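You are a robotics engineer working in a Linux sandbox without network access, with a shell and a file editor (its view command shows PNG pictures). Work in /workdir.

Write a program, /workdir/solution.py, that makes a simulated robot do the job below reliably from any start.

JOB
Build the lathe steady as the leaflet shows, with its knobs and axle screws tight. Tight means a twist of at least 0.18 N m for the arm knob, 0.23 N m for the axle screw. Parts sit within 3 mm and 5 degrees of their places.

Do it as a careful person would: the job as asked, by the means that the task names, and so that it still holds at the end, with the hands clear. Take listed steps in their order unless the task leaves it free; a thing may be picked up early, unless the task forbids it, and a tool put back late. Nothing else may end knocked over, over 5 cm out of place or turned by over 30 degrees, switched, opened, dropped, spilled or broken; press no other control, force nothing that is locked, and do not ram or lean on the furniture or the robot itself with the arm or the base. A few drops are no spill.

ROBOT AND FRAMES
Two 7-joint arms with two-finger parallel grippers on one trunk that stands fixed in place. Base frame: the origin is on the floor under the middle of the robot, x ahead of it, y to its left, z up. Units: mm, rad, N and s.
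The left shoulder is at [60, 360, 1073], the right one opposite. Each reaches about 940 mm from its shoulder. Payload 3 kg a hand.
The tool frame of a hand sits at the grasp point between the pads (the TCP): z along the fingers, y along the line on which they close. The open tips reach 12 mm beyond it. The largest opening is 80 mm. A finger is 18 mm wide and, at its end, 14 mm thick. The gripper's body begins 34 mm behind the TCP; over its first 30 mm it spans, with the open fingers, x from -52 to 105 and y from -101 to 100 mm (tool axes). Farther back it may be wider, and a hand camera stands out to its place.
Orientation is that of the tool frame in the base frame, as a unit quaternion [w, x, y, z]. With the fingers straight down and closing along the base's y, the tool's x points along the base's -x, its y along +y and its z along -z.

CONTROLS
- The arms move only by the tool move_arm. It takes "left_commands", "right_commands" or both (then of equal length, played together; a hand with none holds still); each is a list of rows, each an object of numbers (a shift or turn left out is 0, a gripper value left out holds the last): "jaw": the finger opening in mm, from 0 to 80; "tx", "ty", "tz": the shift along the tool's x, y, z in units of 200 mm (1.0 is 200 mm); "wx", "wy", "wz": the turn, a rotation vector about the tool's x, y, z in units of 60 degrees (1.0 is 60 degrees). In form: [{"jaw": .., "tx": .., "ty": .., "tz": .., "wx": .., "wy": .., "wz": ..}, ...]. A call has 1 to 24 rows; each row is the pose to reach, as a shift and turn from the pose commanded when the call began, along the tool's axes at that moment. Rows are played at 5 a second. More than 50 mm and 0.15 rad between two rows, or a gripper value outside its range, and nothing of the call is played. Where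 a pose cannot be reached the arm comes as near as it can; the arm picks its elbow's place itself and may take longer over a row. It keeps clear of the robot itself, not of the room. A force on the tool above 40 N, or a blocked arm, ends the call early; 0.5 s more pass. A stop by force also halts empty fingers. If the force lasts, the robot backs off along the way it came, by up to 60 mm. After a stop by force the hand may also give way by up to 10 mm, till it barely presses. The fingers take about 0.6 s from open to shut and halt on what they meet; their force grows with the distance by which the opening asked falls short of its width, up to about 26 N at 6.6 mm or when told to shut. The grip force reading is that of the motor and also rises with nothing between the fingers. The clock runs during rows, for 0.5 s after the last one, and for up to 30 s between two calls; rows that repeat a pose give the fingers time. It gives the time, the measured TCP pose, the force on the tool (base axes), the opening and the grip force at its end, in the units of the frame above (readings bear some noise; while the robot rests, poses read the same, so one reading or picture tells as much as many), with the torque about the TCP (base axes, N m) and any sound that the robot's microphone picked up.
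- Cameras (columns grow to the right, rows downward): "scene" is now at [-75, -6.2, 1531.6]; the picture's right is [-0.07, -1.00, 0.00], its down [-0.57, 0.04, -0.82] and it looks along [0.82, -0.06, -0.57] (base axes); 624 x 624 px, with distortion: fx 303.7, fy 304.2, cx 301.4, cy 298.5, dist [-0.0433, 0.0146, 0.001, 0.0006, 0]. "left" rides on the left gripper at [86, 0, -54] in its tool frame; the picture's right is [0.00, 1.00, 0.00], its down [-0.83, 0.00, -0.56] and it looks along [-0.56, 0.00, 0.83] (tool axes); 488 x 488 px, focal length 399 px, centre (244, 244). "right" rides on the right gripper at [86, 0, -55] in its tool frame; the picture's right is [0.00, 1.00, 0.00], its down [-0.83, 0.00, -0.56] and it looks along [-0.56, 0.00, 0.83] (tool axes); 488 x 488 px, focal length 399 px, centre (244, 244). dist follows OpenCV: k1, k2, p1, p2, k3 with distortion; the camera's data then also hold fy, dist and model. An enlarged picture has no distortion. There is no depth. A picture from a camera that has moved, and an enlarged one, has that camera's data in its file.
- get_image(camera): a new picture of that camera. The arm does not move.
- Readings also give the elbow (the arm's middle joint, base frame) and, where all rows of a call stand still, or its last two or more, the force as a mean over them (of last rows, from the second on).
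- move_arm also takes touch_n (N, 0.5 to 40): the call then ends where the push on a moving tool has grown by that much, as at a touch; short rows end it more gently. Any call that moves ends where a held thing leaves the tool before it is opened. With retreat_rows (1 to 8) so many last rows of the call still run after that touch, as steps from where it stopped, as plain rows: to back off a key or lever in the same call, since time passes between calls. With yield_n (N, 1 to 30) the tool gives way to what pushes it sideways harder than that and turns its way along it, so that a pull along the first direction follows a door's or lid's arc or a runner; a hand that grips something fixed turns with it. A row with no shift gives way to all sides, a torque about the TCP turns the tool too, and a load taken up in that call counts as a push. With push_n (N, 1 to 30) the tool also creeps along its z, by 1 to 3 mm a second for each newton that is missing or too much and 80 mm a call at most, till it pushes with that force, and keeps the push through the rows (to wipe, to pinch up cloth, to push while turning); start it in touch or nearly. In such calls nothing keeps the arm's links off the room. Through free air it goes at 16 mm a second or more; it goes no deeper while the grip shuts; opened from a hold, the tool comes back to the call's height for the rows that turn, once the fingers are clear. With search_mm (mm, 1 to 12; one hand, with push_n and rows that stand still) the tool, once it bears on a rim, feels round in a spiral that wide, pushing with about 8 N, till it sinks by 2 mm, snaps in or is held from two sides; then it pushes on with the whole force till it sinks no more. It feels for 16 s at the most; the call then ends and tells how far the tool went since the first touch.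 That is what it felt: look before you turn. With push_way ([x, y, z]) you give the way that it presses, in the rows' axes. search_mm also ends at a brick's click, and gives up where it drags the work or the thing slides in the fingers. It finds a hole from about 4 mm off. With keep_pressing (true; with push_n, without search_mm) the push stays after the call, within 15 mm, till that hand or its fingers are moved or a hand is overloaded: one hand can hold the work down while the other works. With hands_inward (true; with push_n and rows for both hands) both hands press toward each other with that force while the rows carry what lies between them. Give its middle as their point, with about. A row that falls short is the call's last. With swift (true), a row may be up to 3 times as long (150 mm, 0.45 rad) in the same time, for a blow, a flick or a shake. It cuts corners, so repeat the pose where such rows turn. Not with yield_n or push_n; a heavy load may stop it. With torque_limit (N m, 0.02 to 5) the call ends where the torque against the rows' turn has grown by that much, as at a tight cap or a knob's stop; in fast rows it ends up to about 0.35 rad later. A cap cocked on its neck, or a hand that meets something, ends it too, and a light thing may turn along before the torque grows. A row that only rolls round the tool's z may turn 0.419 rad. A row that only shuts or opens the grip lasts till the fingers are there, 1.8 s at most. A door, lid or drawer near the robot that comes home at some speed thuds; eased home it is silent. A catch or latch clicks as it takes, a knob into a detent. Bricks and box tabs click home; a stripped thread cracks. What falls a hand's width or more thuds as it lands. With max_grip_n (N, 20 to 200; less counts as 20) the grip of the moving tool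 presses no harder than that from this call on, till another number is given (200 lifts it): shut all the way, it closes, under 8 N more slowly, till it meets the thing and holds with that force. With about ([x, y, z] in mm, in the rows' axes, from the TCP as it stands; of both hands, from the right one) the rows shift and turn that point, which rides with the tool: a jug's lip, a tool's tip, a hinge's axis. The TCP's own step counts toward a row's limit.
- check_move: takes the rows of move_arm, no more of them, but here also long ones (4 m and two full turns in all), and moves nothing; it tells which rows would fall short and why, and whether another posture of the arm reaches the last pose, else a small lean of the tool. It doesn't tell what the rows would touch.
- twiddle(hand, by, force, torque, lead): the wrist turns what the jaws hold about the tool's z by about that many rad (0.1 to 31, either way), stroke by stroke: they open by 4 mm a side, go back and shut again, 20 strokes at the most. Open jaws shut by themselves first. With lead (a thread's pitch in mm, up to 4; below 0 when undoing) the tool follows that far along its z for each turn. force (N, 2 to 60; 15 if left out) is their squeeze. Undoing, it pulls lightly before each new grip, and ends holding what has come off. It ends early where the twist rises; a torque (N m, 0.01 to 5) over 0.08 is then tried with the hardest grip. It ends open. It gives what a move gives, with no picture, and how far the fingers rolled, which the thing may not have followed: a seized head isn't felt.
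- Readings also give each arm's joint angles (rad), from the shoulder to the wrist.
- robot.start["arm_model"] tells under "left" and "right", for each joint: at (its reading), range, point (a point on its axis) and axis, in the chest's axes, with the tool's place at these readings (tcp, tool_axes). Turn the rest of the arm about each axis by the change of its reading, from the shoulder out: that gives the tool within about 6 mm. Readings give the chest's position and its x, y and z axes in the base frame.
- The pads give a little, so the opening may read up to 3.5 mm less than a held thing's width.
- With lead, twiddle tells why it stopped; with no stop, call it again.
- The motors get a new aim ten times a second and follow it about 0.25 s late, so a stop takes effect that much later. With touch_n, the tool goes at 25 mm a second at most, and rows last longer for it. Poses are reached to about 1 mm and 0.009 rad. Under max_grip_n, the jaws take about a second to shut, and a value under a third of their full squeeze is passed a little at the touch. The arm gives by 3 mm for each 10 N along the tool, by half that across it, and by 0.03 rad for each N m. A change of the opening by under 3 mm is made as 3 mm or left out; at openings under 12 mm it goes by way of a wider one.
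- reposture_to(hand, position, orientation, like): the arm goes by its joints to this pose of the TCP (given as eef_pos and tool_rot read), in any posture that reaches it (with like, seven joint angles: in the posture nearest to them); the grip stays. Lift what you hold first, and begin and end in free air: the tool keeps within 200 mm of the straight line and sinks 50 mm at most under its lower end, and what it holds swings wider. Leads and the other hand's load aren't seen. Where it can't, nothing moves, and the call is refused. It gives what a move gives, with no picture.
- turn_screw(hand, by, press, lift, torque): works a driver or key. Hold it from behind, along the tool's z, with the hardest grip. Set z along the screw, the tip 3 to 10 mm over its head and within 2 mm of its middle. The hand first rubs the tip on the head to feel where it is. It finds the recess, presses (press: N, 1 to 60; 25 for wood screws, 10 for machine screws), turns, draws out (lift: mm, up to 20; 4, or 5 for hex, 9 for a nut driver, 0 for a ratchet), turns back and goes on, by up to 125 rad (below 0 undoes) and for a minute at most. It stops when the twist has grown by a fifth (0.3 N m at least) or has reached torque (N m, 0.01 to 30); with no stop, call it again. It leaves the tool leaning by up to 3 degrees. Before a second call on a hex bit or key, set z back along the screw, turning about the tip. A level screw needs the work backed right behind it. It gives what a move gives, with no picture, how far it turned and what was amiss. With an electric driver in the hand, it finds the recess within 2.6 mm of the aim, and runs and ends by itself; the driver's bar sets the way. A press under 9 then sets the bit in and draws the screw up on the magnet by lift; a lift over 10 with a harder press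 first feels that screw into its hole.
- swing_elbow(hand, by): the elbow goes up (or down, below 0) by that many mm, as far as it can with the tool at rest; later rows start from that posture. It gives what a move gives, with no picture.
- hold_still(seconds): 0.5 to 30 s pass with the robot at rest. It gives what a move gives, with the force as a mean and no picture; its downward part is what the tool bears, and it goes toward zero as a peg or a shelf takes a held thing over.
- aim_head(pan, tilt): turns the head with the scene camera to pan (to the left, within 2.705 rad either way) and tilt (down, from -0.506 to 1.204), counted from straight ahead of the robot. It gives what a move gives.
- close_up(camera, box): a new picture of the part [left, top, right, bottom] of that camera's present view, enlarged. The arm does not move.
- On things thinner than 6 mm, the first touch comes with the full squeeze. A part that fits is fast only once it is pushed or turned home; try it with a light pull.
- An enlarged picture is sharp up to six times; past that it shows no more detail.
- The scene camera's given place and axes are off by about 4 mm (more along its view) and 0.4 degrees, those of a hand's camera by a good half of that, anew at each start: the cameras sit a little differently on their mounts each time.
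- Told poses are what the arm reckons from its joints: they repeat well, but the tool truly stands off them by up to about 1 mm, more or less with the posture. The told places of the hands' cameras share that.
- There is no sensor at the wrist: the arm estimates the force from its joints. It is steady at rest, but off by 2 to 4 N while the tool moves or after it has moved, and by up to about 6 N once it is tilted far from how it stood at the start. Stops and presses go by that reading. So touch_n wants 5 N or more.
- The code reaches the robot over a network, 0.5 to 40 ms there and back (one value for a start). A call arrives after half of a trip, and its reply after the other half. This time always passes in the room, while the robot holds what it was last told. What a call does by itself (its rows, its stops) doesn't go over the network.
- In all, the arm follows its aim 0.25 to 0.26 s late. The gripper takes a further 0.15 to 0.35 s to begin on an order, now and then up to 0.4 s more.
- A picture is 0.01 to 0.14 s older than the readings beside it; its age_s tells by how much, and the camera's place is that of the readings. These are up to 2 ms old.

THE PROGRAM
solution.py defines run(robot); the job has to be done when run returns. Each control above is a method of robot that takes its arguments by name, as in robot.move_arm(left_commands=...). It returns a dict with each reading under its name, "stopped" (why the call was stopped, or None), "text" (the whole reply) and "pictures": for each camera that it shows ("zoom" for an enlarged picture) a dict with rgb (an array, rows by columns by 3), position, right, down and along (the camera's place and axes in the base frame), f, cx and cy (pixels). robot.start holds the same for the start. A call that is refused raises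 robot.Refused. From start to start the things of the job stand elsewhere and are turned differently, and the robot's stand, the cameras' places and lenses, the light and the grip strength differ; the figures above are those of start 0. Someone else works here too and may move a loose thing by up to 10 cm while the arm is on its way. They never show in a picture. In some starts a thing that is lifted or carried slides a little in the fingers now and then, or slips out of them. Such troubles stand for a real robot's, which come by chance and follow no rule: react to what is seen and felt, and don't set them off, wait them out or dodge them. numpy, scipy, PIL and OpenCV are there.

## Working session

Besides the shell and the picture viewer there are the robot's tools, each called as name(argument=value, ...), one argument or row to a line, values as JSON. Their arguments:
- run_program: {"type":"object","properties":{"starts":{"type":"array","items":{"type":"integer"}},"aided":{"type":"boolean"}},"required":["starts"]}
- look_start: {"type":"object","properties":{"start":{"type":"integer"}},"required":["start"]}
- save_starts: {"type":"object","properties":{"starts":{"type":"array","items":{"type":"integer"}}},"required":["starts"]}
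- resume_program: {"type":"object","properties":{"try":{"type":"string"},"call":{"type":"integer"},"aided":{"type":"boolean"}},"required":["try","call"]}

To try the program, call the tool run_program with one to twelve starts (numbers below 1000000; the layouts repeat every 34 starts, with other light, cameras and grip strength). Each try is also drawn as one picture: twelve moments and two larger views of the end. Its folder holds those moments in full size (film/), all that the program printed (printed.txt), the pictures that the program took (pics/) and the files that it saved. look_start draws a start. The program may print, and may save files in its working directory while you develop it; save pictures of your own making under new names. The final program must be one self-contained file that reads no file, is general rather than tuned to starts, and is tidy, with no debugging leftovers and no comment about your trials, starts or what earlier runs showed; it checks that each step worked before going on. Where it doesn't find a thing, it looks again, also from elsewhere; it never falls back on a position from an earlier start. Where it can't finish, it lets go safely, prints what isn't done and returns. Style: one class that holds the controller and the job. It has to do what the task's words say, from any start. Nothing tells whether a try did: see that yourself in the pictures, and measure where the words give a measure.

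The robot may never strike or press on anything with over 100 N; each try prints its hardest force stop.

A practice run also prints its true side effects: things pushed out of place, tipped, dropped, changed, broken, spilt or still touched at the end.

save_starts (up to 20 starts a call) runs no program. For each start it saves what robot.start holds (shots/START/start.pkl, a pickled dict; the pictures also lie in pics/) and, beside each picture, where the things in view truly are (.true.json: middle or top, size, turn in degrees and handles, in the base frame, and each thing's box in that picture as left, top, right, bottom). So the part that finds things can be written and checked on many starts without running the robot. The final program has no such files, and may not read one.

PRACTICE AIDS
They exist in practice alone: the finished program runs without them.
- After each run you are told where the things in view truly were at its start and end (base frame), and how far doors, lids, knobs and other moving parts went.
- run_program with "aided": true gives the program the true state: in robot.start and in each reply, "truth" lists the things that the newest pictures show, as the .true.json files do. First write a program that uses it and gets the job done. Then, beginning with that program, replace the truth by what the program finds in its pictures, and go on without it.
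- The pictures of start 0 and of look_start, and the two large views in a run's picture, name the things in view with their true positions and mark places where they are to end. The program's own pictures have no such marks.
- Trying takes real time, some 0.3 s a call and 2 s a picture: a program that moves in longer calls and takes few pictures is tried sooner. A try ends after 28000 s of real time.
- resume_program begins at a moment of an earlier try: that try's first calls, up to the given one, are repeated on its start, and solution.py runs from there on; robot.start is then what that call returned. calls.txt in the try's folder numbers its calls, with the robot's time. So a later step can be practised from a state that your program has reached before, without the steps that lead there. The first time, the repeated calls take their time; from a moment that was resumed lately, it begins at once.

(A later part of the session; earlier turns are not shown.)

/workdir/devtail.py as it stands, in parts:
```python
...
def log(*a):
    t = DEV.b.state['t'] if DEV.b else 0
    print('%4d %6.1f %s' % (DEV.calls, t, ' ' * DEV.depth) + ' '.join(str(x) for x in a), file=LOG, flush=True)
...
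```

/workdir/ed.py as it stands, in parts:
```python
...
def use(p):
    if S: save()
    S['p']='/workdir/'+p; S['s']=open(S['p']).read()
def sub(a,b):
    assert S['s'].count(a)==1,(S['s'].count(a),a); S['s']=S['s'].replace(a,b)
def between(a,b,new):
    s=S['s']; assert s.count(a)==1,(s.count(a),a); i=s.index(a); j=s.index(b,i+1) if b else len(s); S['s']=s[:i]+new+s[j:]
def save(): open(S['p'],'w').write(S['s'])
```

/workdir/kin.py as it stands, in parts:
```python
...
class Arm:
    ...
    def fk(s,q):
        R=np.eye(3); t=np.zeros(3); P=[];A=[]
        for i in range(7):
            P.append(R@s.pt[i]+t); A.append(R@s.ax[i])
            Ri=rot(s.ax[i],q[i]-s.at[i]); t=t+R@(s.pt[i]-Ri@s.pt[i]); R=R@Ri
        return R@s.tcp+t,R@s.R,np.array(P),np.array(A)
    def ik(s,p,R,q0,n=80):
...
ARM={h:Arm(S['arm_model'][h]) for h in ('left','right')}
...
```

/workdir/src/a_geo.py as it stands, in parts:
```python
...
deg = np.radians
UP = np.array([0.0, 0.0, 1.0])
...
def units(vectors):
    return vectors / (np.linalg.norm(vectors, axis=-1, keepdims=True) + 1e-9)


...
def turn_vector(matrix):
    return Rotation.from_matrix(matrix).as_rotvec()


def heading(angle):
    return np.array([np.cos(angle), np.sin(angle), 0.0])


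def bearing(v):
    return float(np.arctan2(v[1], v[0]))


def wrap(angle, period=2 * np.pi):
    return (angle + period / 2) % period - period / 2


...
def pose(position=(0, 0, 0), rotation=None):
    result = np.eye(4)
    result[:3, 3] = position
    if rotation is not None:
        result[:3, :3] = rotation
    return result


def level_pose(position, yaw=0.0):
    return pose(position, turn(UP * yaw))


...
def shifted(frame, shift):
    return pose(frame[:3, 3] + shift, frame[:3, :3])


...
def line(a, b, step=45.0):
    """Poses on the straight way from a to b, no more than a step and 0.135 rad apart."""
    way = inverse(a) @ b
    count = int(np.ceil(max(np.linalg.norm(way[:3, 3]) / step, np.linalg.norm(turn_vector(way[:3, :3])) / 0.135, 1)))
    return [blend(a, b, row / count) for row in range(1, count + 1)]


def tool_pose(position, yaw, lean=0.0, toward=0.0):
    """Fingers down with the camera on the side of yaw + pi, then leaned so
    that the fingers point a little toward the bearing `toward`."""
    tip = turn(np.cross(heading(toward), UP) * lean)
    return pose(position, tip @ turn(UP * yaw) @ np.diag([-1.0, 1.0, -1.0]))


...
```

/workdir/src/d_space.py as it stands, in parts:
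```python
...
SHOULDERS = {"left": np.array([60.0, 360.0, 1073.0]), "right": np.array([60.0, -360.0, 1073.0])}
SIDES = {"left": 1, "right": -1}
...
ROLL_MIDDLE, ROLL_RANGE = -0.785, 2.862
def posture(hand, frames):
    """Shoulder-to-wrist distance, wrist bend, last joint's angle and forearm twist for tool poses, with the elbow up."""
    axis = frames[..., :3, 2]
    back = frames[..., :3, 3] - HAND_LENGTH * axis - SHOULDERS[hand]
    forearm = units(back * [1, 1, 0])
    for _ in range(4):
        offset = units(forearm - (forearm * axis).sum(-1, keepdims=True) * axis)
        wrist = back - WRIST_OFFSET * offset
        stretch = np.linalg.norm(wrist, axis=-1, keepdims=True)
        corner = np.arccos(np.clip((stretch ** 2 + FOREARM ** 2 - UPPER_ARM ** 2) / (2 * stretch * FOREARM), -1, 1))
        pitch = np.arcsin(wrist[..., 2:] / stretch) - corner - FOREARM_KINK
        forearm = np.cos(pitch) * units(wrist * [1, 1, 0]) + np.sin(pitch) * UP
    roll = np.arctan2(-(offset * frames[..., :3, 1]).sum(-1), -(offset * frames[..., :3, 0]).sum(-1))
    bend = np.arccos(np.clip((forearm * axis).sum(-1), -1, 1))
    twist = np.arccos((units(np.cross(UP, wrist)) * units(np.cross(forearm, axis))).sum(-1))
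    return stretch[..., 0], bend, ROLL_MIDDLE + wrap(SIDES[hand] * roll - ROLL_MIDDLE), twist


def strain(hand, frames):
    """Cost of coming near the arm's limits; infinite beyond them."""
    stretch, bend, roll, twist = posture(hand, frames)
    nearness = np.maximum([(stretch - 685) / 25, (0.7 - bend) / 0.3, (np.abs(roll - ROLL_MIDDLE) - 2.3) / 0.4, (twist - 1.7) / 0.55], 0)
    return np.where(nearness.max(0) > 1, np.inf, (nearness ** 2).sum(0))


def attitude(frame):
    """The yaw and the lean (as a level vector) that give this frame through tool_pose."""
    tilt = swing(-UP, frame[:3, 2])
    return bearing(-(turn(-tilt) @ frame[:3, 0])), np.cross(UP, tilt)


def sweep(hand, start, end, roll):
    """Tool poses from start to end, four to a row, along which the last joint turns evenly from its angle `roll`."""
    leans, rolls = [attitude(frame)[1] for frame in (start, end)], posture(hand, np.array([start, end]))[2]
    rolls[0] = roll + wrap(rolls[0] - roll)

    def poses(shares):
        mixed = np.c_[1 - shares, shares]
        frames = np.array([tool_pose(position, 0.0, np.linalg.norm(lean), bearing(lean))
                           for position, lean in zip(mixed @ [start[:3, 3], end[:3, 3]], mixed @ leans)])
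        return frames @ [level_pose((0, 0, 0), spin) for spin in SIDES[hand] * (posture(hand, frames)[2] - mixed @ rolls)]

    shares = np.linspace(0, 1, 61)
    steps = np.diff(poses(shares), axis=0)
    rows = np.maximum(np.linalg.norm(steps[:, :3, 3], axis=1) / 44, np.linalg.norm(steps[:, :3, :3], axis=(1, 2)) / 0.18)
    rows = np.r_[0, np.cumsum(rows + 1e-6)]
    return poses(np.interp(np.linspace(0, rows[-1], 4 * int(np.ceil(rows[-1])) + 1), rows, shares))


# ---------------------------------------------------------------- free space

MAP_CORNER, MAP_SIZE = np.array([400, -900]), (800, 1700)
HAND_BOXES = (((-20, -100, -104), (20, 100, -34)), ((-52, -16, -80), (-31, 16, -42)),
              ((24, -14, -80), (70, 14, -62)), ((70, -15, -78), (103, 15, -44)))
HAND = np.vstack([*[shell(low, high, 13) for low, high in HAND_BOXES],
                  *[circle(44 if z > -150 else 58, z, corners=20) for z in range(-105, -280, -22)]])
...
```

```bash
cd /workdir; cat ed.py; cat mock.py; cat devtail.py
```

```text
"""tiny edit helper: from ed import *; use('src/g_ctrl.py'); sub(a,b); between(a,b,new); save()"""
S={}
def use(p):
    if S: save()
    S['p']='/workdir/'+p; S['s']=open(S['p']).read()
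def sub(a,b):
    assert S['s'].count(a)==1,(S['s'].count(a),a); S['s']=S['s'].replace(a,b)
def between(a,b,new):
    s=S['s']; assert s.count(a)==1,(s.count(a),a); i=s.index(a); j=s.index(b,i+1) if b else len(s); S['s']=s[:i]+new+s[j:]
def save(): open(S['p'],'w').write(S['s'])
"""offline mock: python3 mock.py N [tail]"""
import sys,os,glob,pickle
N=sys.argv[1]; os.makedirs(f'/tmp/mock{N}',exist_ok=True); os.chdir(f'/tmp/mock{N}'); os.system('rm -f *.jpg *.pkl')
for f in sorted(glob.glob('/workdir/src/[a-g]_*.py'))+['/workdir/devtail.py']+sys.argv[2:]: exec(compile(open(f).read(),f,'exec'))
M0=pose([86,0,-54.5],np.array([[0,1,0],[-.8274,0,-.5616],[-.5616,0,.8274]]).T)
COL=dict(board=[(108,116,116),(228,205,180),(228,205,180)],ring=[(238,222,205),(135,98,85),(190,190,190)],arm=[(232,165,135)],foot=[(228,200,140)],washer=[(240,240,240)],knob=[(190,160,80),(45,45,50)],axle=[(200,170,70)],wheel=[(235,130,65)],screw=[(15,15,15)],key=[(30,30,30),(60,110,200)])
def pad_edges(shot,mount): return []
class Robot:
    class Refused(Exception): pass
    def __init__(s,S):
        s.board=S.board; s.ring=S.ring; s.key=S.key; s.things=[*S.things,S.key]; s.t=0; s.rng=np.random.default_rng(0)
        s.T={'left':tool_pose([585,112,1073],0),'right':tool_pose([526,-287,994],0)}; s.jaw={h:80. for h in HANDS}; s.held={h:None for h in HANDS}; s.on={}
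        s.bench=bench_heights(s.board); s.start=s.reply(); s.start['pictures']={h:s.render(h) for h in HANDS}
    def reply(s,stopped=None,**k):
        r=dict(t=s.t,stopped=stopped,text='',**k)
        for h in HANDS:
            r[h+'_eef_pos']=s.T[h][:3,3].round(1).tolist(); r[h+'_tool_rot']=np.roll(Rotation.from_matrix(s.T[h][:3,:3]).as_quat(),1).round(4).tolist()
            r[h+'_gripper_width']=s.jaw[h]; r[h+'_joint angles']=[0]*6+[float(posture(h,s.T[h])[2])]; r[h+'_wrist_force']=[0,0,0]
        return r
    def render(s,h,box=None):
        box=box or [0,0,488,488]; k=488/(box[2]-box[0]); assert 0<=box[0]<box[2]<=488 and 0<=box[1]<box[3]<=488,box
        c=Bag(frame=s.T[h]@M0,f=399*k*2,centre=(244-np.array(box[:2]))*k*2-.5); im=np.full((976,976,3),(226,216,214),np.uint8); items=[]
        for t in [Bag(kind='board',pose=s.board),s.ring,*s.things]:
            for part,col in zip(MODELS[t.kind].layers,COL[t.kind]):
                for so in part.solids:
                    P=apply(t.pose,so.cloud); items.append((P[:,2].max()-(14 if t.kind=='ring' and so.half[0]<5 else 0),P,col))
                    if t.kind=='ring' and so.half[0]<5: Q=P.copy(); Q[:,2]=np.maximum(Q[:,2],Q[:,2].max()-6); items.append((P[:,2].max(),Q,col))
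                top=max(i[0] for i in items[-len(part.solids):])
                for P,n in part.marks:
                    P=apply(t.pose,P)
                    if (c.frame[:3,3]-P[0])@(t.pose[:3,:3]@n)>0: items.append((top+.01,P,COL['board'][0] if t.kind=='ring' else (40,35,30)))
        for b in finger_blocks(s.jaw[h]-1): items.append((1e4,apply(s.T[h],b.cloud),(128,128,128)))
        for _,P,col in sorted(items,key=lambda i:i[0]):
            if ((P-c.frame[:3,3])@c.frame[:3,2]).min()<5:
                if P[:,2].max()>s.board[2,3]+1: continue
                G=np.stack(np.meshgrid(np.linspace(0,1,41),np.linspace(0,1,41)),-1).reshape(-1,2); P=P[0]+G[:,:1]*(P[1]-P[0])+G[:,1:]*(P[3]-P[0]); P=P[((P-c.frame[:3,3])@c.frame[:3,2])>30]
                if not len(P): continue
            u=project(c,P)
            if np.abs(u).max()>2900:
                H=u[hull(u)].astype(np.float32); a,u=cv2.intersectConvexConvex(H,np.float32([[-50,-50],[1030,-50],[1030,1030],[-50,1030]]))
                if u is None: continue
                u=u[:,0]
            paint(im,u,col)
        im=cv2.resize(im,(488,488),interpolation=cv2.INTER_AREA); im=np.clip(im+s.rng.normal(0,1.5,im.shape),0,255).astype(np.uint8); F=c.frame
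        return dict(rgb=im,position=F[:3,3],right=F[:3,0],down=F[:3,1],along=F[:3,2],f=399*k,cx=(244-box[0])*k,cy=(244-box[1])*k)
    def get_image(s,camera): return s.reply(pictures={camera:s.render(camera)})
    def close_up(s,camera,box): return s.reply(pictures={'zoom':s.render(camera,box)})
    def reposture_to(s,hand,position,orientation,like): s.T[hand]=pose(position,Rotation.from_quat(np.roll(orientation,-1)).as_matrix()); return s.reply()
    def swing_elbow(s,hand,by): return s.reply()
    def twiddle(s,hand,**k): s.t+=15; s.drop(hand); s.jaw[hand]=35.; return s.reply('the twist at the wrist rose to the torque asked for')
    def turn_screw(s,hand,**k):
        tip=s.key.pose[:3,3]; t=min([t for t in s.things if t.kind=='screw'],key=lambda t:np.linalg.norm(apply(t.pose,UP*42)-tip)); log('MOCK tip',tip-apply(t.pose,UP*42))
        d=min(2.,t.pose[2,3]-s.ring.pose[2,3]-18.5); t.pose=shifted(t.pose,-UP*d); s.on[id(t)]=(t,inverse(s.ring.pose)@t.pose); s.t+=55
        return s.reply('the twist has grown' if d<2 else None,turned=d*6.28)
    def seats(s,kind): return [s.ring.pose@seat_of(kind,i,{}) for i in range(COUNTS[kind])]
    def drop(s,h):
        if not s.held[h]: return
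        t=s.held[h][0]; s.held[h]=None
        if t.kind in('ring','key'): log('MOCK drop',t.kind,desc(t.pose)); return
        for F in s.seats(t.kind):
            e=(t.pose-F)[:3,3]
            if np.hypot(*e[:2])<3 and e[2]<HOLDS[t.kind].entry:
                if t.kind!='knob' and e[2]>4: log('MOCK seat',t.kind,e,'tilt %.1f'%np.degrees(tilt_of(t.pose)))
                t.pose=shifted(nearest_twin(t.kind,F,t.pose) if t.kind!='knob' else level_pose(F[:3,3],bearing(t.pose[:3,0])),UP*(max(0,e[2]) if t.kind=='knob' else np.clip(e[2],0,THREAD_START.get(t.kind,0)))); s.on[id(t)]=(t,inverse(s.ring.pose)@t.pose); return
        F=t.pose; t.pose=lowered(t.kind,levelled(t.kind,F),terrain(s.bench)); log('MOCK rest',t.kind,'fall %.1f'%(F-t.pose)[2,3],'tilt %.1f'%np.degrees(tilt_of(F)))
    def move_arm(s,left_commands=None,right_commands=None,**k):
        h,rows=('left',left_commands) if left_commands else ('right',right_commands); assert 0<len(rows)<=24
        import json; json.dumps([rows,k]); A=last=s.T[h]; frames=[]
        for r in rows:
            F=A@pose([200*r.get(a,0) for a in ROW_KEYS[:3]],turn([deg(60)*r.get(a,0) for a in ROW_KEYS[3:]])); D=inverse(last)@F; w=turn_vector(D[:3,:3])
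            if np.linalg.norm(D[:3,3])>50 or np.linalg.norm(w)>(.419 if np.hypot(*w[:2])<1e-6 else .15) or not 0<=r.get('jaw',0)<=80: raise s.Refused('row too long %s %s'%(D[:3,3],w))
            frames.append(F); last=F
        busy=[x[0] for x in s.held.values() if x]; busy+=[u for u,_ in s.on.values()] if any(b is s.ring for b in busy) else []; H=build_up(s.bench,solids_of([t for t in [s.ring,*s.things] if not any(t is b for b in busy)])); hit=0; stop=None
        for r,F in zip(rows,frames):
            s.t+=.2; st,bend,q,tw=posture(h,F)
            if st>716 or tw>2.5 and bend>.45 or abs(q-posture(h,s.T[h])[2])>3 or abs(q-ROLL_MIDDLE)>ROLL_RANGE: log('MOCK UNREACHABLE',tdesc(F),st,q,tw)
            step=(F-s.T[h])[:3,3]; s.T[h]=F
            if s.jaw[h]==0 and abs(step[2])<.3 and 0<np.linalg.norm(step)<5:
                for t in s.things:
                    if headroom(build_up(np.zeros(MAP_SIZE,np.float32),solids_of([t])),F,fingers(0,0))<-1: t.pose=shifted(t.pose,step*[1,1,0]); t.pose=lowered(t.kind,t.pose,terrain(s.bench)); log('MOCK pushed',t.kind,centre_of(t))
                continue
            if s.held[h]:
                t,G=s.held[h]; t.pose=F@G
                if t.kind=='ring':
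                    for u,Q in s.on.values(): u.pose=t.pose@Q
                if t.kind=='knob' and 'torque_limit' in k and t.pose[2,3]<s.ring.pose[2,3]+39.05: stop='the torque grew'; break
            if r.get('jaw',1)>0 and 'jaw' in r: s.drop(h); s.jaw[h]=r['jaw']
            elif 'jaw' in r and s.jaw[h]==0: pass
            elif 'jaw' in r and not s.held[h]:
                w=s.jaw[h]/2; s.jaw[h]=0.
                for t in [*s.things,s.ring]:
                    P=apply(inverse(F)@t.pose,MODELS[t.kind].skin); P=P[(np.abs(P[:,0])<9)&(P[:,2]<12)&(P[:,2]>-6)&(np.abs(P[:,1])<w)]
                    if len(P) and np.ptp(P[:,1])>2:
                        G=inverse(F)@t.pose
                        if t.kind!='ring': G[1,3]-=(P[:,1].max()+P[:,1].min())/2
                        s.held[h]=(t,G); s.jaw[h]=(58 if t.kind=='ring' else round(np.ptp(P[:,1]),1))-1; s.on.pop(id(t),0); break
                continue
            if r.get('jaw',1)==0: continue
            m=headroom(H,F,np.vstack([HAND,fingers(s.jaw[h]+2,s.jaw[h]+2)]))
            if m<-.3 and not s.held[h] and r.get('jaw',0): continue
            hit=min(hit,m)
        if hit<-.3: log('MOCK COLLISION %.1f'%hit,tdesc(s.T[h]))
        s.t+=.5; return s.reply(stop)
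run(Robot(pickle.load(open(f'/workdir/pics/scene{N}.pkl','rb'))))


# ======== development logging (not part of the final program)
import sys, time, traceback, pickle
LOG = open('log.txt', 'w')
np.set_printoptions(precision=2, suppress=True, linewidth=220)
DEV = Bag(depth=0, calls=0, b=None, truth={}, pics=0, t0=time.time())
def log(*a):
    t = DEV.b.state['t'] if DEV.b else 0
    print('%4d %6.1f %s' % (DEV.calls, t, ' ' * DEV.depth) + ' '.join(str(x) for x in a), file=LOG, flush=True)
def desc(F):
    return '%s tilt%.1f>%d yaw%.1f' % (F[:3, 3].round(1), np.degrees(tilt_of(F)), np.degrees(bearing(F[:3, 2])), np.degrees(bearing(F[:3, 0])))
def tdesc(F):
    yaw, lean = attitude(F)
    return '%s yaw%d lean%d>%d' % (F[:3, 3].round(1), np.degrees(yaw), np.degrees(np.linalg.norm(lean)), np.degrees(bearing(lean)))
def short(x):
    if isinstance(x, np.ndarray) and x.shape == (4, 4): return tdesc(x) if x[2, 2] < -0.2 else desc(x)
    if isinstance(x, Bag):
        if hasattr(x, 'push'): return 'PLAN PUSH cost %.1f | %s | %s %s -> %s' % (x.push.cost, short(x.thing), x.push.hand, tdesc(x.push.tool), x.push.end[:3, 3].round())
        if hasattr(x, 'pick'): return 'PLAN idx %s cost %.1f | %s | pick %s | put %s' % (getattr(x, 'index', '?'), x.cost, short(getattr(x, 'thing', '')), short(x.pick), short(x.put))
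        if hasattr(x, 'grip') and hasattr(x, 'tool'): return '%s %s g%s%s open%d' % (x.hand, tdesc(x.tool), x.grip.family, x.grip.tool[:3, 3].round(1), x.opening)
        if hasattr(x, 'pose'): return '%s %s m%.2f' % (getattr(x, 'kind', ''), desc(x.pose), getattr(x, 'merit', 0))
        return ''
    if isinstance(x, float): return '%.2f' % x
    if isinstance(x, (list, tuple)): return ''
    return str(x) if isinstance(x, (str, int, bool, np.floating, np.bool_)) else ''
def traced(name, args=True, result=True):
    inner = getattr(Builder, name)
    def outer(self, *a, **k):
        DEV.b = self
        if args: log('>' + name, *[short(x) for x in a[:args if args is not True else None]])
        DEV.depth += 1; t = time.process_time()
        try: r = inner(self, *a, **k)
        except Exception as e:
            if not getattr(e, 'told', 0): log('!!', name, repr(e)); e.told = 1
            raise
        finally: DEV.depth -= 1
        if result and r is not None: log('<' + name, short(r), '(%.0fs)' % (time.process_time() - t) if time.process_time() - t > 3 else '')
        return r
    setattr(Builder, name, outer)
for n in 'ease_knob centre_arm get_bearings slide_ring add regroup start_screw free_key tighten_knob tighten_screw take_key return_key wind_up seek_ring calibrate'.split(): traced(n)
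for n in 'pick set_down mount push'.split(): traced(n, 1 if n == 'mount' else 0)
traced('confirm', 0); traced('plan', 0); traced('plan_clearing', 0); traced('insert', 0)
_call = Builder.call
def call(self, control, **k):
    DEV.b = self
    try: r = _call(self, control, **k)
    except self.robot.Refused as e: log('REFUSED', control, e); raise
    DEV.calls += 1
    if r.get('truth'):
        DEV.truth = r['truth']
    hand = k.get('hand') or ('left' if 'left_commands' in k else 'right')
    if r['stopped'] or control in ('twiddle', 'turn_screw', 'swing_elbow', 'reposture_to') or 'search_mm' in k or 'push_n' in k:
        extra = [l for l in r['text'].split('\n') if not l.startswith(('stopped', 'stops so', 't:', 'left_', 'right_', 'chest', 'head')) and 'joints allow' not in l and 'truth' not in l]
        log('*', control, {a: b for a, b in k.items() if 'commands' not in a and a != 'hand'}, tdesc(self.tool(hand)), 'F', r.get(hand + '_wrist_force'), 'Tz', r.get(hand + '_ft_torque', [0] * 3)[2], 'w', self.jaw(hand), str(r['stopped'])[:110], extra or '')
    return r
Builder.call = call
_lower = Builder.lower
def lower(self, hand, target, *a, **k):
    r = _lower(self, hand, target, *a, **k); e = inverse(target) @ self.tool(hand)
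    log('lower', hand, 'off', (self.tool(hand) - target)[:3, 3], 'rot %.1f' % np.degrees(np.linalg.norm(turn_vector(e[:3, :3]))), 'F', self.state[hand + '_wrist_force'], 'str %d' % posture(hand, target)[0]); return r
Builder.lower = lower
_jaw = Builder.set_jaw
def set_jaw(self, hand, opening):
    _jaw(self, hand, opening)
    if opening == 0: log('shut', self.jaw(hand))
Builder.set_jaw = set_jaw
NAMES = {'steady foot': 'foot', 'slotted arm': 'arm', 'clamp washer': 'washer', 'brass axle': 'axle', 'steady wheel': 'wheel', 'arm knob': 'knob', 'axle screw': 'screw', 'steady ring': 'ring'}
def overlay(shots, layers, F, tag, focus=None):
    s = shots[0]; im = np.ascontiguousarray(s.image.astype(np.uint8))
    for u in project(s, apply(F, outline(s, layers, F, 4, focus)[0])): im[int(u[1] + .5), int(u[0] + .5)] = (255, 0, 255)
    cv2.imwrite('f%04d_%s.jpg' % (DEV.calls, tag), im[..., ::-1], [cv2.IMWRITE_JPEG_QUALITY, 92])
_fit = fit
def fit(shots, layers, frame, *a, **k):
    r = _fit(shots, layers, frame, *a, **k); who = sys._getframe(1).f_code.co_name
    if who == '<genexpr>': who = sys._getframe(2).f_code.co_name
    if who == 'best_of': who = sys._getframe(3).f_code.co_name
    if who == 'see_arm': DEV.arm.append(r)
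    who = who.replace('sight_ring', 'see_ring')
    if who in ('see_ring', 'see_held', 'seat_in', 'see_seated', 'regroup', 'get_bearings', 'return_key', 'fit_key'):
        if who in ('see_ring', 'see_seated', 'see_held'): DEV.fits.append((r, frame, shots, layers)); return r
        log('fit', who, 'd', (r.pose - frame)[:3, 3], 'r', np.degrees(turn_vector(r.pose[:3, :3] @ frame[:3, :3].T)).round(1), 'match %.2f/%d' % (r.match, r.seen))
        if len(shots) == 1 and who != 'seat_in': overlay(shots, layers, r.pose, who)
    return r
DEV.fits = []
def summed(name):
    inner = getattr(Builder, name)
    def outer(self, *a):
        res = None
        try: res = inner(self, *a); return res
        finally:
            if DEV.fits:
                F = DEV.fits[0][1]; r, _, shots, layers = max(DEV.fits, key=lambda f: f[0].match + 9 * (f[0].pose is getattr(res, 'pose', None) or self.held is not None and f[0].pose is self.held.part))
                log('fit', name, 'd', (r.pose - F)[:3, 3], 'r', np.degrees(turn_vector(r.pose[:3, :3] @ F[:3, :3].T)).round(1)[0 if name == 'see_held' else 2:], 'match %.2f/%d' % (r.match, r.seen), 'of', ' '.join('%d' % (100 * f[0].match) for f in DEV.fits) if len(DEV.fits) > 1 else '')
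                overlay(shots, layers, r.pose, name); DEV.fits = []
    setattr(Builder, name, outer)
summed('sight_ring'); summed('see_seated'); summed('see_held')
def true_seats(b):
    T = DEV.truth.get('things', []) if isinstance(DEV.truth, dict) else DEV.truth
    ring = [t for t in T if isinstance(t, dict) and t.get('name') == 'steady ring']
    if not ring: return
    c = np.array(ring[0]['centre'][:2]) + 12.5 * b.ring[:2, 0]; R = level_pose([*c, b.ring[2, 3]], bearing(b.ring[:3, 0]))
    near = [(NAMES[t['name']], apply(inverse(R), t['centre'])) for t in T if t.get('name') in NAMES and t is not ring[0]]
    log('TRUE ring d', c - b.ring[:2, 3], *['%s r%.1f a%.1f z%.0f;' % (k, np.hypot(*p[:2]), np.degrees(bearing(p)), p[2]) for k, p in near if np.hypot(*p[:2]) < 140 and k in ('arm', 'axle', 'knob', 'screw')])
_arm = Builder.see_arm
def see_arm(self, shot, index):
    r = _arm(self, shot, index); e = inverse(seat_of('arm', index, {})) @ self.fitted['arm', index]
    log('arm%d' % index, r, 'at', e[:2, 3], 'yaw %.1f' % np.degrees(bearing(e[:3, 0])), 'hole', apply(e, [HOLE, 0, 0])[:2] - [HOLE, 0], ' '.join('%.2f/%d' % (f.match, f.seen) for f in DEV.arm)); DEV.arm = []; true_seats(self)
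    return r
Builder.see_arm = see_arm; DEV.arm = []
_examine = examine
def examine(kind, shots, frame, ground, reach):
    r = _examine(kind, shots, frame, ground, reach)
    if sys._getframe(1).f_code.co_name == 'see_loose':
        log('seen', short(r), 'd', centre_of(r) - apply(frame, MODELS[kind].middle)); overlay(shots, MODELS[kind].layers, r.pose, 'pick')
    return r
_stock = Builder.take_stock
def take_stock(self, stations):
    r = _stock(self, stations); log('stock: ring', desc(self.ring), 'key', desc(self.key.pose), 'missing', {k: self.missing(k) for k in COUNTS if self.missing(k)})
    for k in COUNTS: log('   ', k, *['%s t%d m%.2f;' % (centre_of(t).round().astype(int), np.degrees(tilt_of(t.pose)), t.merit) for t in self.loose if t.kind == k])
    return r
Builder.take_stock = take_stock
_persist = Builder.persist
def persist(self, step, *a):
    r = _persist(self, step, *a)
    state = {k: v for k, v in vars(self).items() if k not in ('robot', 'state', 'bench')}
    state['bench'] = self.bench.astype(np.float16) if not hasattr(DEV, 'saved') or DEV.saved is not self.bench else None; DEV.saved = self.bench
    pickle.dump(state, open('state%04d.pkl' % DEV.calls, 'wb'))
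    return r
Builder.persist = persist
_run = run
def run(robot):
    try: _run(robot)
    except Exception: log(traceback.format_exc()); raise
    finally:
        log('END undone', DEV.b.undone(), 'real %.0f' % (time.time() - DEV.t0), 'cpu %.0f' % time.process_time())
```

```bash
cd /workdir; cp -r src src_bak8
cat > /tmp/e.py <<'E'
from ed import *
use('src/d_space.py')
sub('''    for _ in range(4):
        offset = units(forearm - (forearm * axis).sum(-1, keepdims=True) * axis)
''','''    offset = 0.0
    for _ in range(6):
        offset = units(offset + units(forearm - (forearm * axis).sum(-1, keepdims=True) * axis))
''')
between('def strain(','def attitude(','''def nearness(hand, frames):
    """How near tool poses come to each of the arm's four limits, from 0 when far off to 1 at the limit."""
    stretch, bend, roll, twist = posture(hand, frames)
    near = [(stretch - 685) / 33, (0.7 - bend) / 0.55, (np.abs(roll - ROLL_MIDDLE) - 2.3) / 0.4, (twist - 1.7) / 0.55]
    return np.maximum(np.stack(near, -1), 0)


def strain(hand, frames):
    """Cost of coming near the arm's limits; infinite beyond them."""
    near = nearness(hand, frames)
    return np.where(near.max(-1) > 1, np.inf, near ** 2 @ [2.2, 3.0, 1.0, 1.0])


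''')
between('def sweep(','# ---------------------------------------------------------------- free space','''def sweep(hand, start, end, roll):
    """Tool poses from start to end, four to a row, along which the last joint turns evenly from its angle `roll`.

    The lean changes evenly, early or late on the way, whichever keeps the arm farthest from its limits.
    """
    leans, rolls = [attitude(frame)[1] for frame in (start, end)], posture(hand, np.array([start, end]))[2]
    rolls[0] = roll + wrap(rolls[0] - roll)

    def poses(shares, haste):
        mixed, eased = np.c_[1 - shares, shares], haste * shares / (1 + (haste - 1) * shares)
        frames = np.array([tool_pose(position, 0.0, np.linalg.norm(lean), bearing(lean))
                           for position, lean in zip(mixed @ [start[:3, 3], end[:3, 3]], np.c_[1 - eased, eased] @ leans)])
        return frames @ [level_pose((0, 0, 0), spin) for spin in SIDES[hand] * (posture(hand, frames)[2] - mixed @ rolls)]

    shares = np.linspace(0, 1, 61)
    haste = min((1, 2, 1 / 2, 5, 1 / 5, 12, 1 / 12),
                key=lambda haste: (nearness(hand, poses(shares[::3], haste)) ** 6).sum() + 0.1 * abs(np.log(haste)))
    steps = np.diff(poses(shares, haste), axis=0)
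    rows = np.maximum(np.linalg.norm(steps[:, :3, 3], axis=1) / 44, np.linalg.norm(steps[:, :3, :3], axis=(1, 2)) / 0.18)
    rows = np.r_[0, np.cumsum(rows + 1e-6)]
    return poses(np.interp(np.linspace(0, rows[-1], 4 * int(np.ceil(rows[-1])) + 1), rows, shares), haste)


''')
save()
E
PYTHONPATH=. python3 /tmp/e.py; cat > /tmp/t1.py <<'E'
exec(open('/workdir/dbg.py').read())
import kin
r=np.random.default_rng(0); n=0; out=[]
def track(h,q,frames):
    worst=0;jump=0
    for F in frames:
        q2,ok=kin.ARM[h].ik(F[:3,3],F[:3,:3],q,40); x,R,*_=kin.ARM[h].fk(q2); worst=max(worst,np.linalg.norm(x-F[:3,3])+100*np.linalg.norm(turn_vector(R@F[:3,:3].T))); jump=max(jump,np.abs(q2-q).max()); q=q2
    return q,worst,jump
while n<30:
    h='left'; d=r.uniform(850,886); a=deg(r.uniform(-18,5)); T=tool_pose(SHOULDERS[h]*[1,1,0]+heading(a)*d+UP*757,r.uniform(-np.pi,np.pi),deg(r.uniform(20,48)),a+deg(r.uniform(-40,40)))
    if not np.isfinite(strain(h,T)) or abs(T[2,1])>.36: continue
    n+=1; q=kin.ARM[h].at.copy(); x,R,*_=kin.ARM[h].fk(q); S=pose(x,R); H=shifted(T,UP*55)
    q,w1,j1=track(h,q,sweep(h,S,H,q[6])[::4]); q,w2,j2=track(h,q,line(H,T,8)); st,be,ro,tw=posture(h,T); qq=q.copy()
    q,w3,j3=track(h,q,line(T,H,8)); E=tool_pose([700,200,820],deg(r.uniform(-90,90)),deg(40),deg(r.choice([-110,70]))); E=tool_pose(E[:3,3],bearing(attitude(E)[1])+np.pi,deg(40),bearing(attitude(E)[1]))
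    q,w4,j4=track(h,q,sweep(h,H,E,q[6])[::4])
    print('d%.0f lean%.0f off%.0f | st%.0f bend%.2f roll%.2f tw%.2f | q5 %.2f q6 %.2f q7 %.2f | miss %.1f %.1f %.1f %.1f jump %.2f %.2f %.2f %.2f'%(d,np.degrees(np.linalg.norm(attitude(T)[1])),np.degrees(bearing(attitude(T)[1])-a),st,be,ro,tw,qq[4],qq[5],qq[6],w1,w2,w3,w4,j1,j2,j3,j4),np.isfinite(strain(h,E)),'%.2f'%(q[6]-posture(h,E)[2]))
E
python3 /tmp/t1.py
```

```text
d856 lean28 off-6 | st703 bend0.42 roll0.13 tw0.13 | q5 0.11 q6 0.42 q7 0.13 | miss 0.2 0.1 0.1 0.0 jump 0.19 0.02 0.02 0.09 True 0.07
d855 lean29 off-1 | st701 bend0.40 roll0.16 tw0.02 | q5 0.03 q6 0.40 q7 0.16 | miss 0.2 0.1 0.1 0.0 jump 0.19 0.02 0.02 0.07 True 0.07
d852 lean33 off24 | st701 bend0.43 roll-1.57 tw0.55 | q5 -0.67 q6 0.45 q7 -1.52 | miss 0.1 0.1 0.1 0.3 jump 0.14 0.02 0.02 0.21 True -0.04
d877 lean42 off-7 | st710 bend0.19 roll-0.02 tw0.37 | q5 0.12 q6 0.17 q7 0.12 | miss 0.1 0.2 0.1 0.1 jump 0.13 0.04 0.03 0.09 True 0.09
d866 lean40 off9 | st702 bend0.18 roll-2.51 tw0.50 | q5 -0.60 q6 0.19 q7 -2.46 | miss 0.0 0.2 0.1 0.1 jump 0.16 0.03 0.03 0.17 True -0.11
d854 lean36 off25 | st701 bend0.40 roll1.29 tw0.67 | q5 -0.26 q6 0.34 q7 1.11 | miss 0.2 0.1 0.1 0.3 jump 0.21 0.02 0.02 0.10 True -0.01
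d861 lean34 off23 | st707 bend0.44 roll0.23 tw0.56 | q5 -0.34 q6 0.41 q7 0.14 | miss 0.2 0.2 0.1 0.1 jump 0.23 0.03 0.03 0.08 True 0.11
d857 lean48 off-25 | st702 bend0.33 roll-1.15 tw1.24 | q5 0.39 q6 0.13 q7 -0.79 | miss 0.1 0.2 0.1 0.4 jump 0.14 0.02 0.02 0.12 True -0.13
d854 lean41 off28 | st700 bend0.39 roll-2.21 tw0.93 | q5 -0.98 q6 0.41 q7 -2.19 | miss 0.0 0.1 0.1 0.4 jump 0.12 0.02 0.02 0.10 True 0.07
d854 lean27 off20 | st708 bend0.55 roll-0.29 tw0.31 | q5 -0.29 q6 0.55 q7 -0.29 | miss 0.3 0.2 0.1 0.0 jump 0.24 0.03 0.02 0.10 True -0.03
d876 lean35 off-6 | st714 bend0.37 roll-0.77 tw0.16 | q5 -0.16 q6 0.37 q7 -0.64 | miss 0.1 0.3 0.1 0.4 jump 0.22 0.04 0.04 0.09 True 0.08
d853 lean48 off-19 | st699 bend0.22 roll-1.93 tw1.27 | q5 0.04 q6 0.01 q7 -1.23 | miss 0.0 0.2 0.1 0.2 jump 0.15 0.02 0.02 0.16 True 0.07
d856 lean39 off21 | st699 bend0.31 roll0.96 tw0.77 | q5 -0.24 q6 0.23 q7 0.70 | miss 0.0 0.1 0.1 0.1 jump 0.12 0.02 0.02 0.18 True 0.11
d875 lean39 off2 | st709 bend0.23 roll-2.99 tw0.11 | q5 -0.65 q6 0.29 q7 -2.74 | miss 0.5 0.3 0.1 0.1 jump 0.13 0.03 0.03 0.14 True -0.06
d853 lean22 off22 | st716 bend0.71 roll-1.68 tw0.22 | q5 -0.41 q6 0.73 q7 -1.63 | miss 0.3 0.3 0.1 0.1 jump 0.22 0.04 0.03 0.27 True -0.04
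d865 lean45 off35 | st712 bend0.53 roll-1.86 tw0.99 | q5 -0.93 q6 0.51 q7 -1.87 | miss 0.1 0.2 0.1 0.1 jump 0.18 0.03 0.03 0.09 True 0.07
d885 lean43 off12 | st717 bend0.27 roll0.60 tw0.52 | q5 -0.16 q6 0.24 q7 0.46 | miss 0.1 0.3 0.2 0.1 jump 0.13 0.06 0.06 0.10 True 0.11
d871 lean32 off21 | st716 bend0.53 roll-2.49 tw0.40 | q5 -0.71 q6 0.58 q7 -2.41 | miss 0.4 0.3 0.1 0.1 jump 0.15 0.06 0.05 0.22 True -0.04
d862 lean48 off22 | st705 bend0.28 roll0.98 tw1.21 | q5 -0.36 q6 0.10 q7 0.61 | miss 0.1 0.2 0.1 0.5 jump 0.13 0.03 0.02 0.16 True -0.05
d855 lean34 off-24 | st702 bend0.42 roll-0.69 tw0.61 | q5 0.14 q6 0.37 q7 -0.48 | miss 0.2 0.1 0.1 0.1 jump 0.18 0.02 0.02 0.09 True 0.06
d860 lean31 off9 | st704 bend0.39 roll-0.41 tw0.21 | q5 -0.17 q6 0.38 q7 -0.42 | miss 0.2 0.1 0.1 0.0 jump 0.19 0.03 0.02 0.07 True -0.05
d854 lean31 off17 | st701 bend0.41 roll1.23 tw0.37 | q5 -0.07 q6 0.39 q7 1.09 | miss 0.2 0.1 0.1 0.3 jump 0.22 0.02 0.02 0.10 True -0.01
d858 lean27 off25 | st713 bend0.61 roll-2.13 tw0.35 | q5 -0.54 q6 0.64 q7 -2.07 | miss 0.2 0.2 0.1 0.3 jump 0.18 0.03 0.03 0.10 True 0.04
d863 lean27 off-18 | st715 bend0.60 roll-3.47 tw0.26 | q5 -0.48 q6 0.62 q7 -3.23 | miss 0.4 0.4 0.1 0.1 jump 0.15 0.04 0.04 0.19 True -0.07
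d867 lean30 off-13 | st712 bend0.47 roll-3.33 tw0.26 | q5 -0.37 q6 0.48 q7 -3.09 | miss 0.1 0.3 0.1 0.3 jump 0.15 0.03 0.03 0.12 True 0.01
d857 lean35 off-17 | st699 bend0.32 roll-0.57 tw0.53 | q5 0.18 q6 0.28 q7 -0.39 | miss 0.1 0.1 0.1 0.1 jump 0.12 0.02 0.02 0.08 True -0.08
d882 lean40 off-4 | st715 bend0.26 roll0.14 tw0.15 | q5 0.12 q6 0.26 q7 0.16 | miss 0.1 0.3 0.1 0.1 jump 0.13 0.05 0.05 0.09 True 0.08
d878 lean38 off-7 | st712 bend0.28 roll-2.99 tw0.26 | q5 -0.47 q6 0.30 q7 -2.65 | miss 0.5 0.3 0.2 0.1 jump 0.13 0.04 0.04 0.15 True -0.07
d875 lean34 off1 | st712 bend0.35 roll0.49 tw0.04 | q5 0.08 q6 0.35 q7 0.44 | miss 0.1 0.3 0.1 0.4 jump 0.13 0.04 0.03 0.09 True -0.05
d878 lean46 off-13 | st713 bend0.20 roll-0.41 tw0.77 | q5 0.30 q6 0.13 q7 -0.19 | miss 0.1 0.3 0.1 0.1 jump 0.15 0.04 0.04 0.12 True 0.07
```

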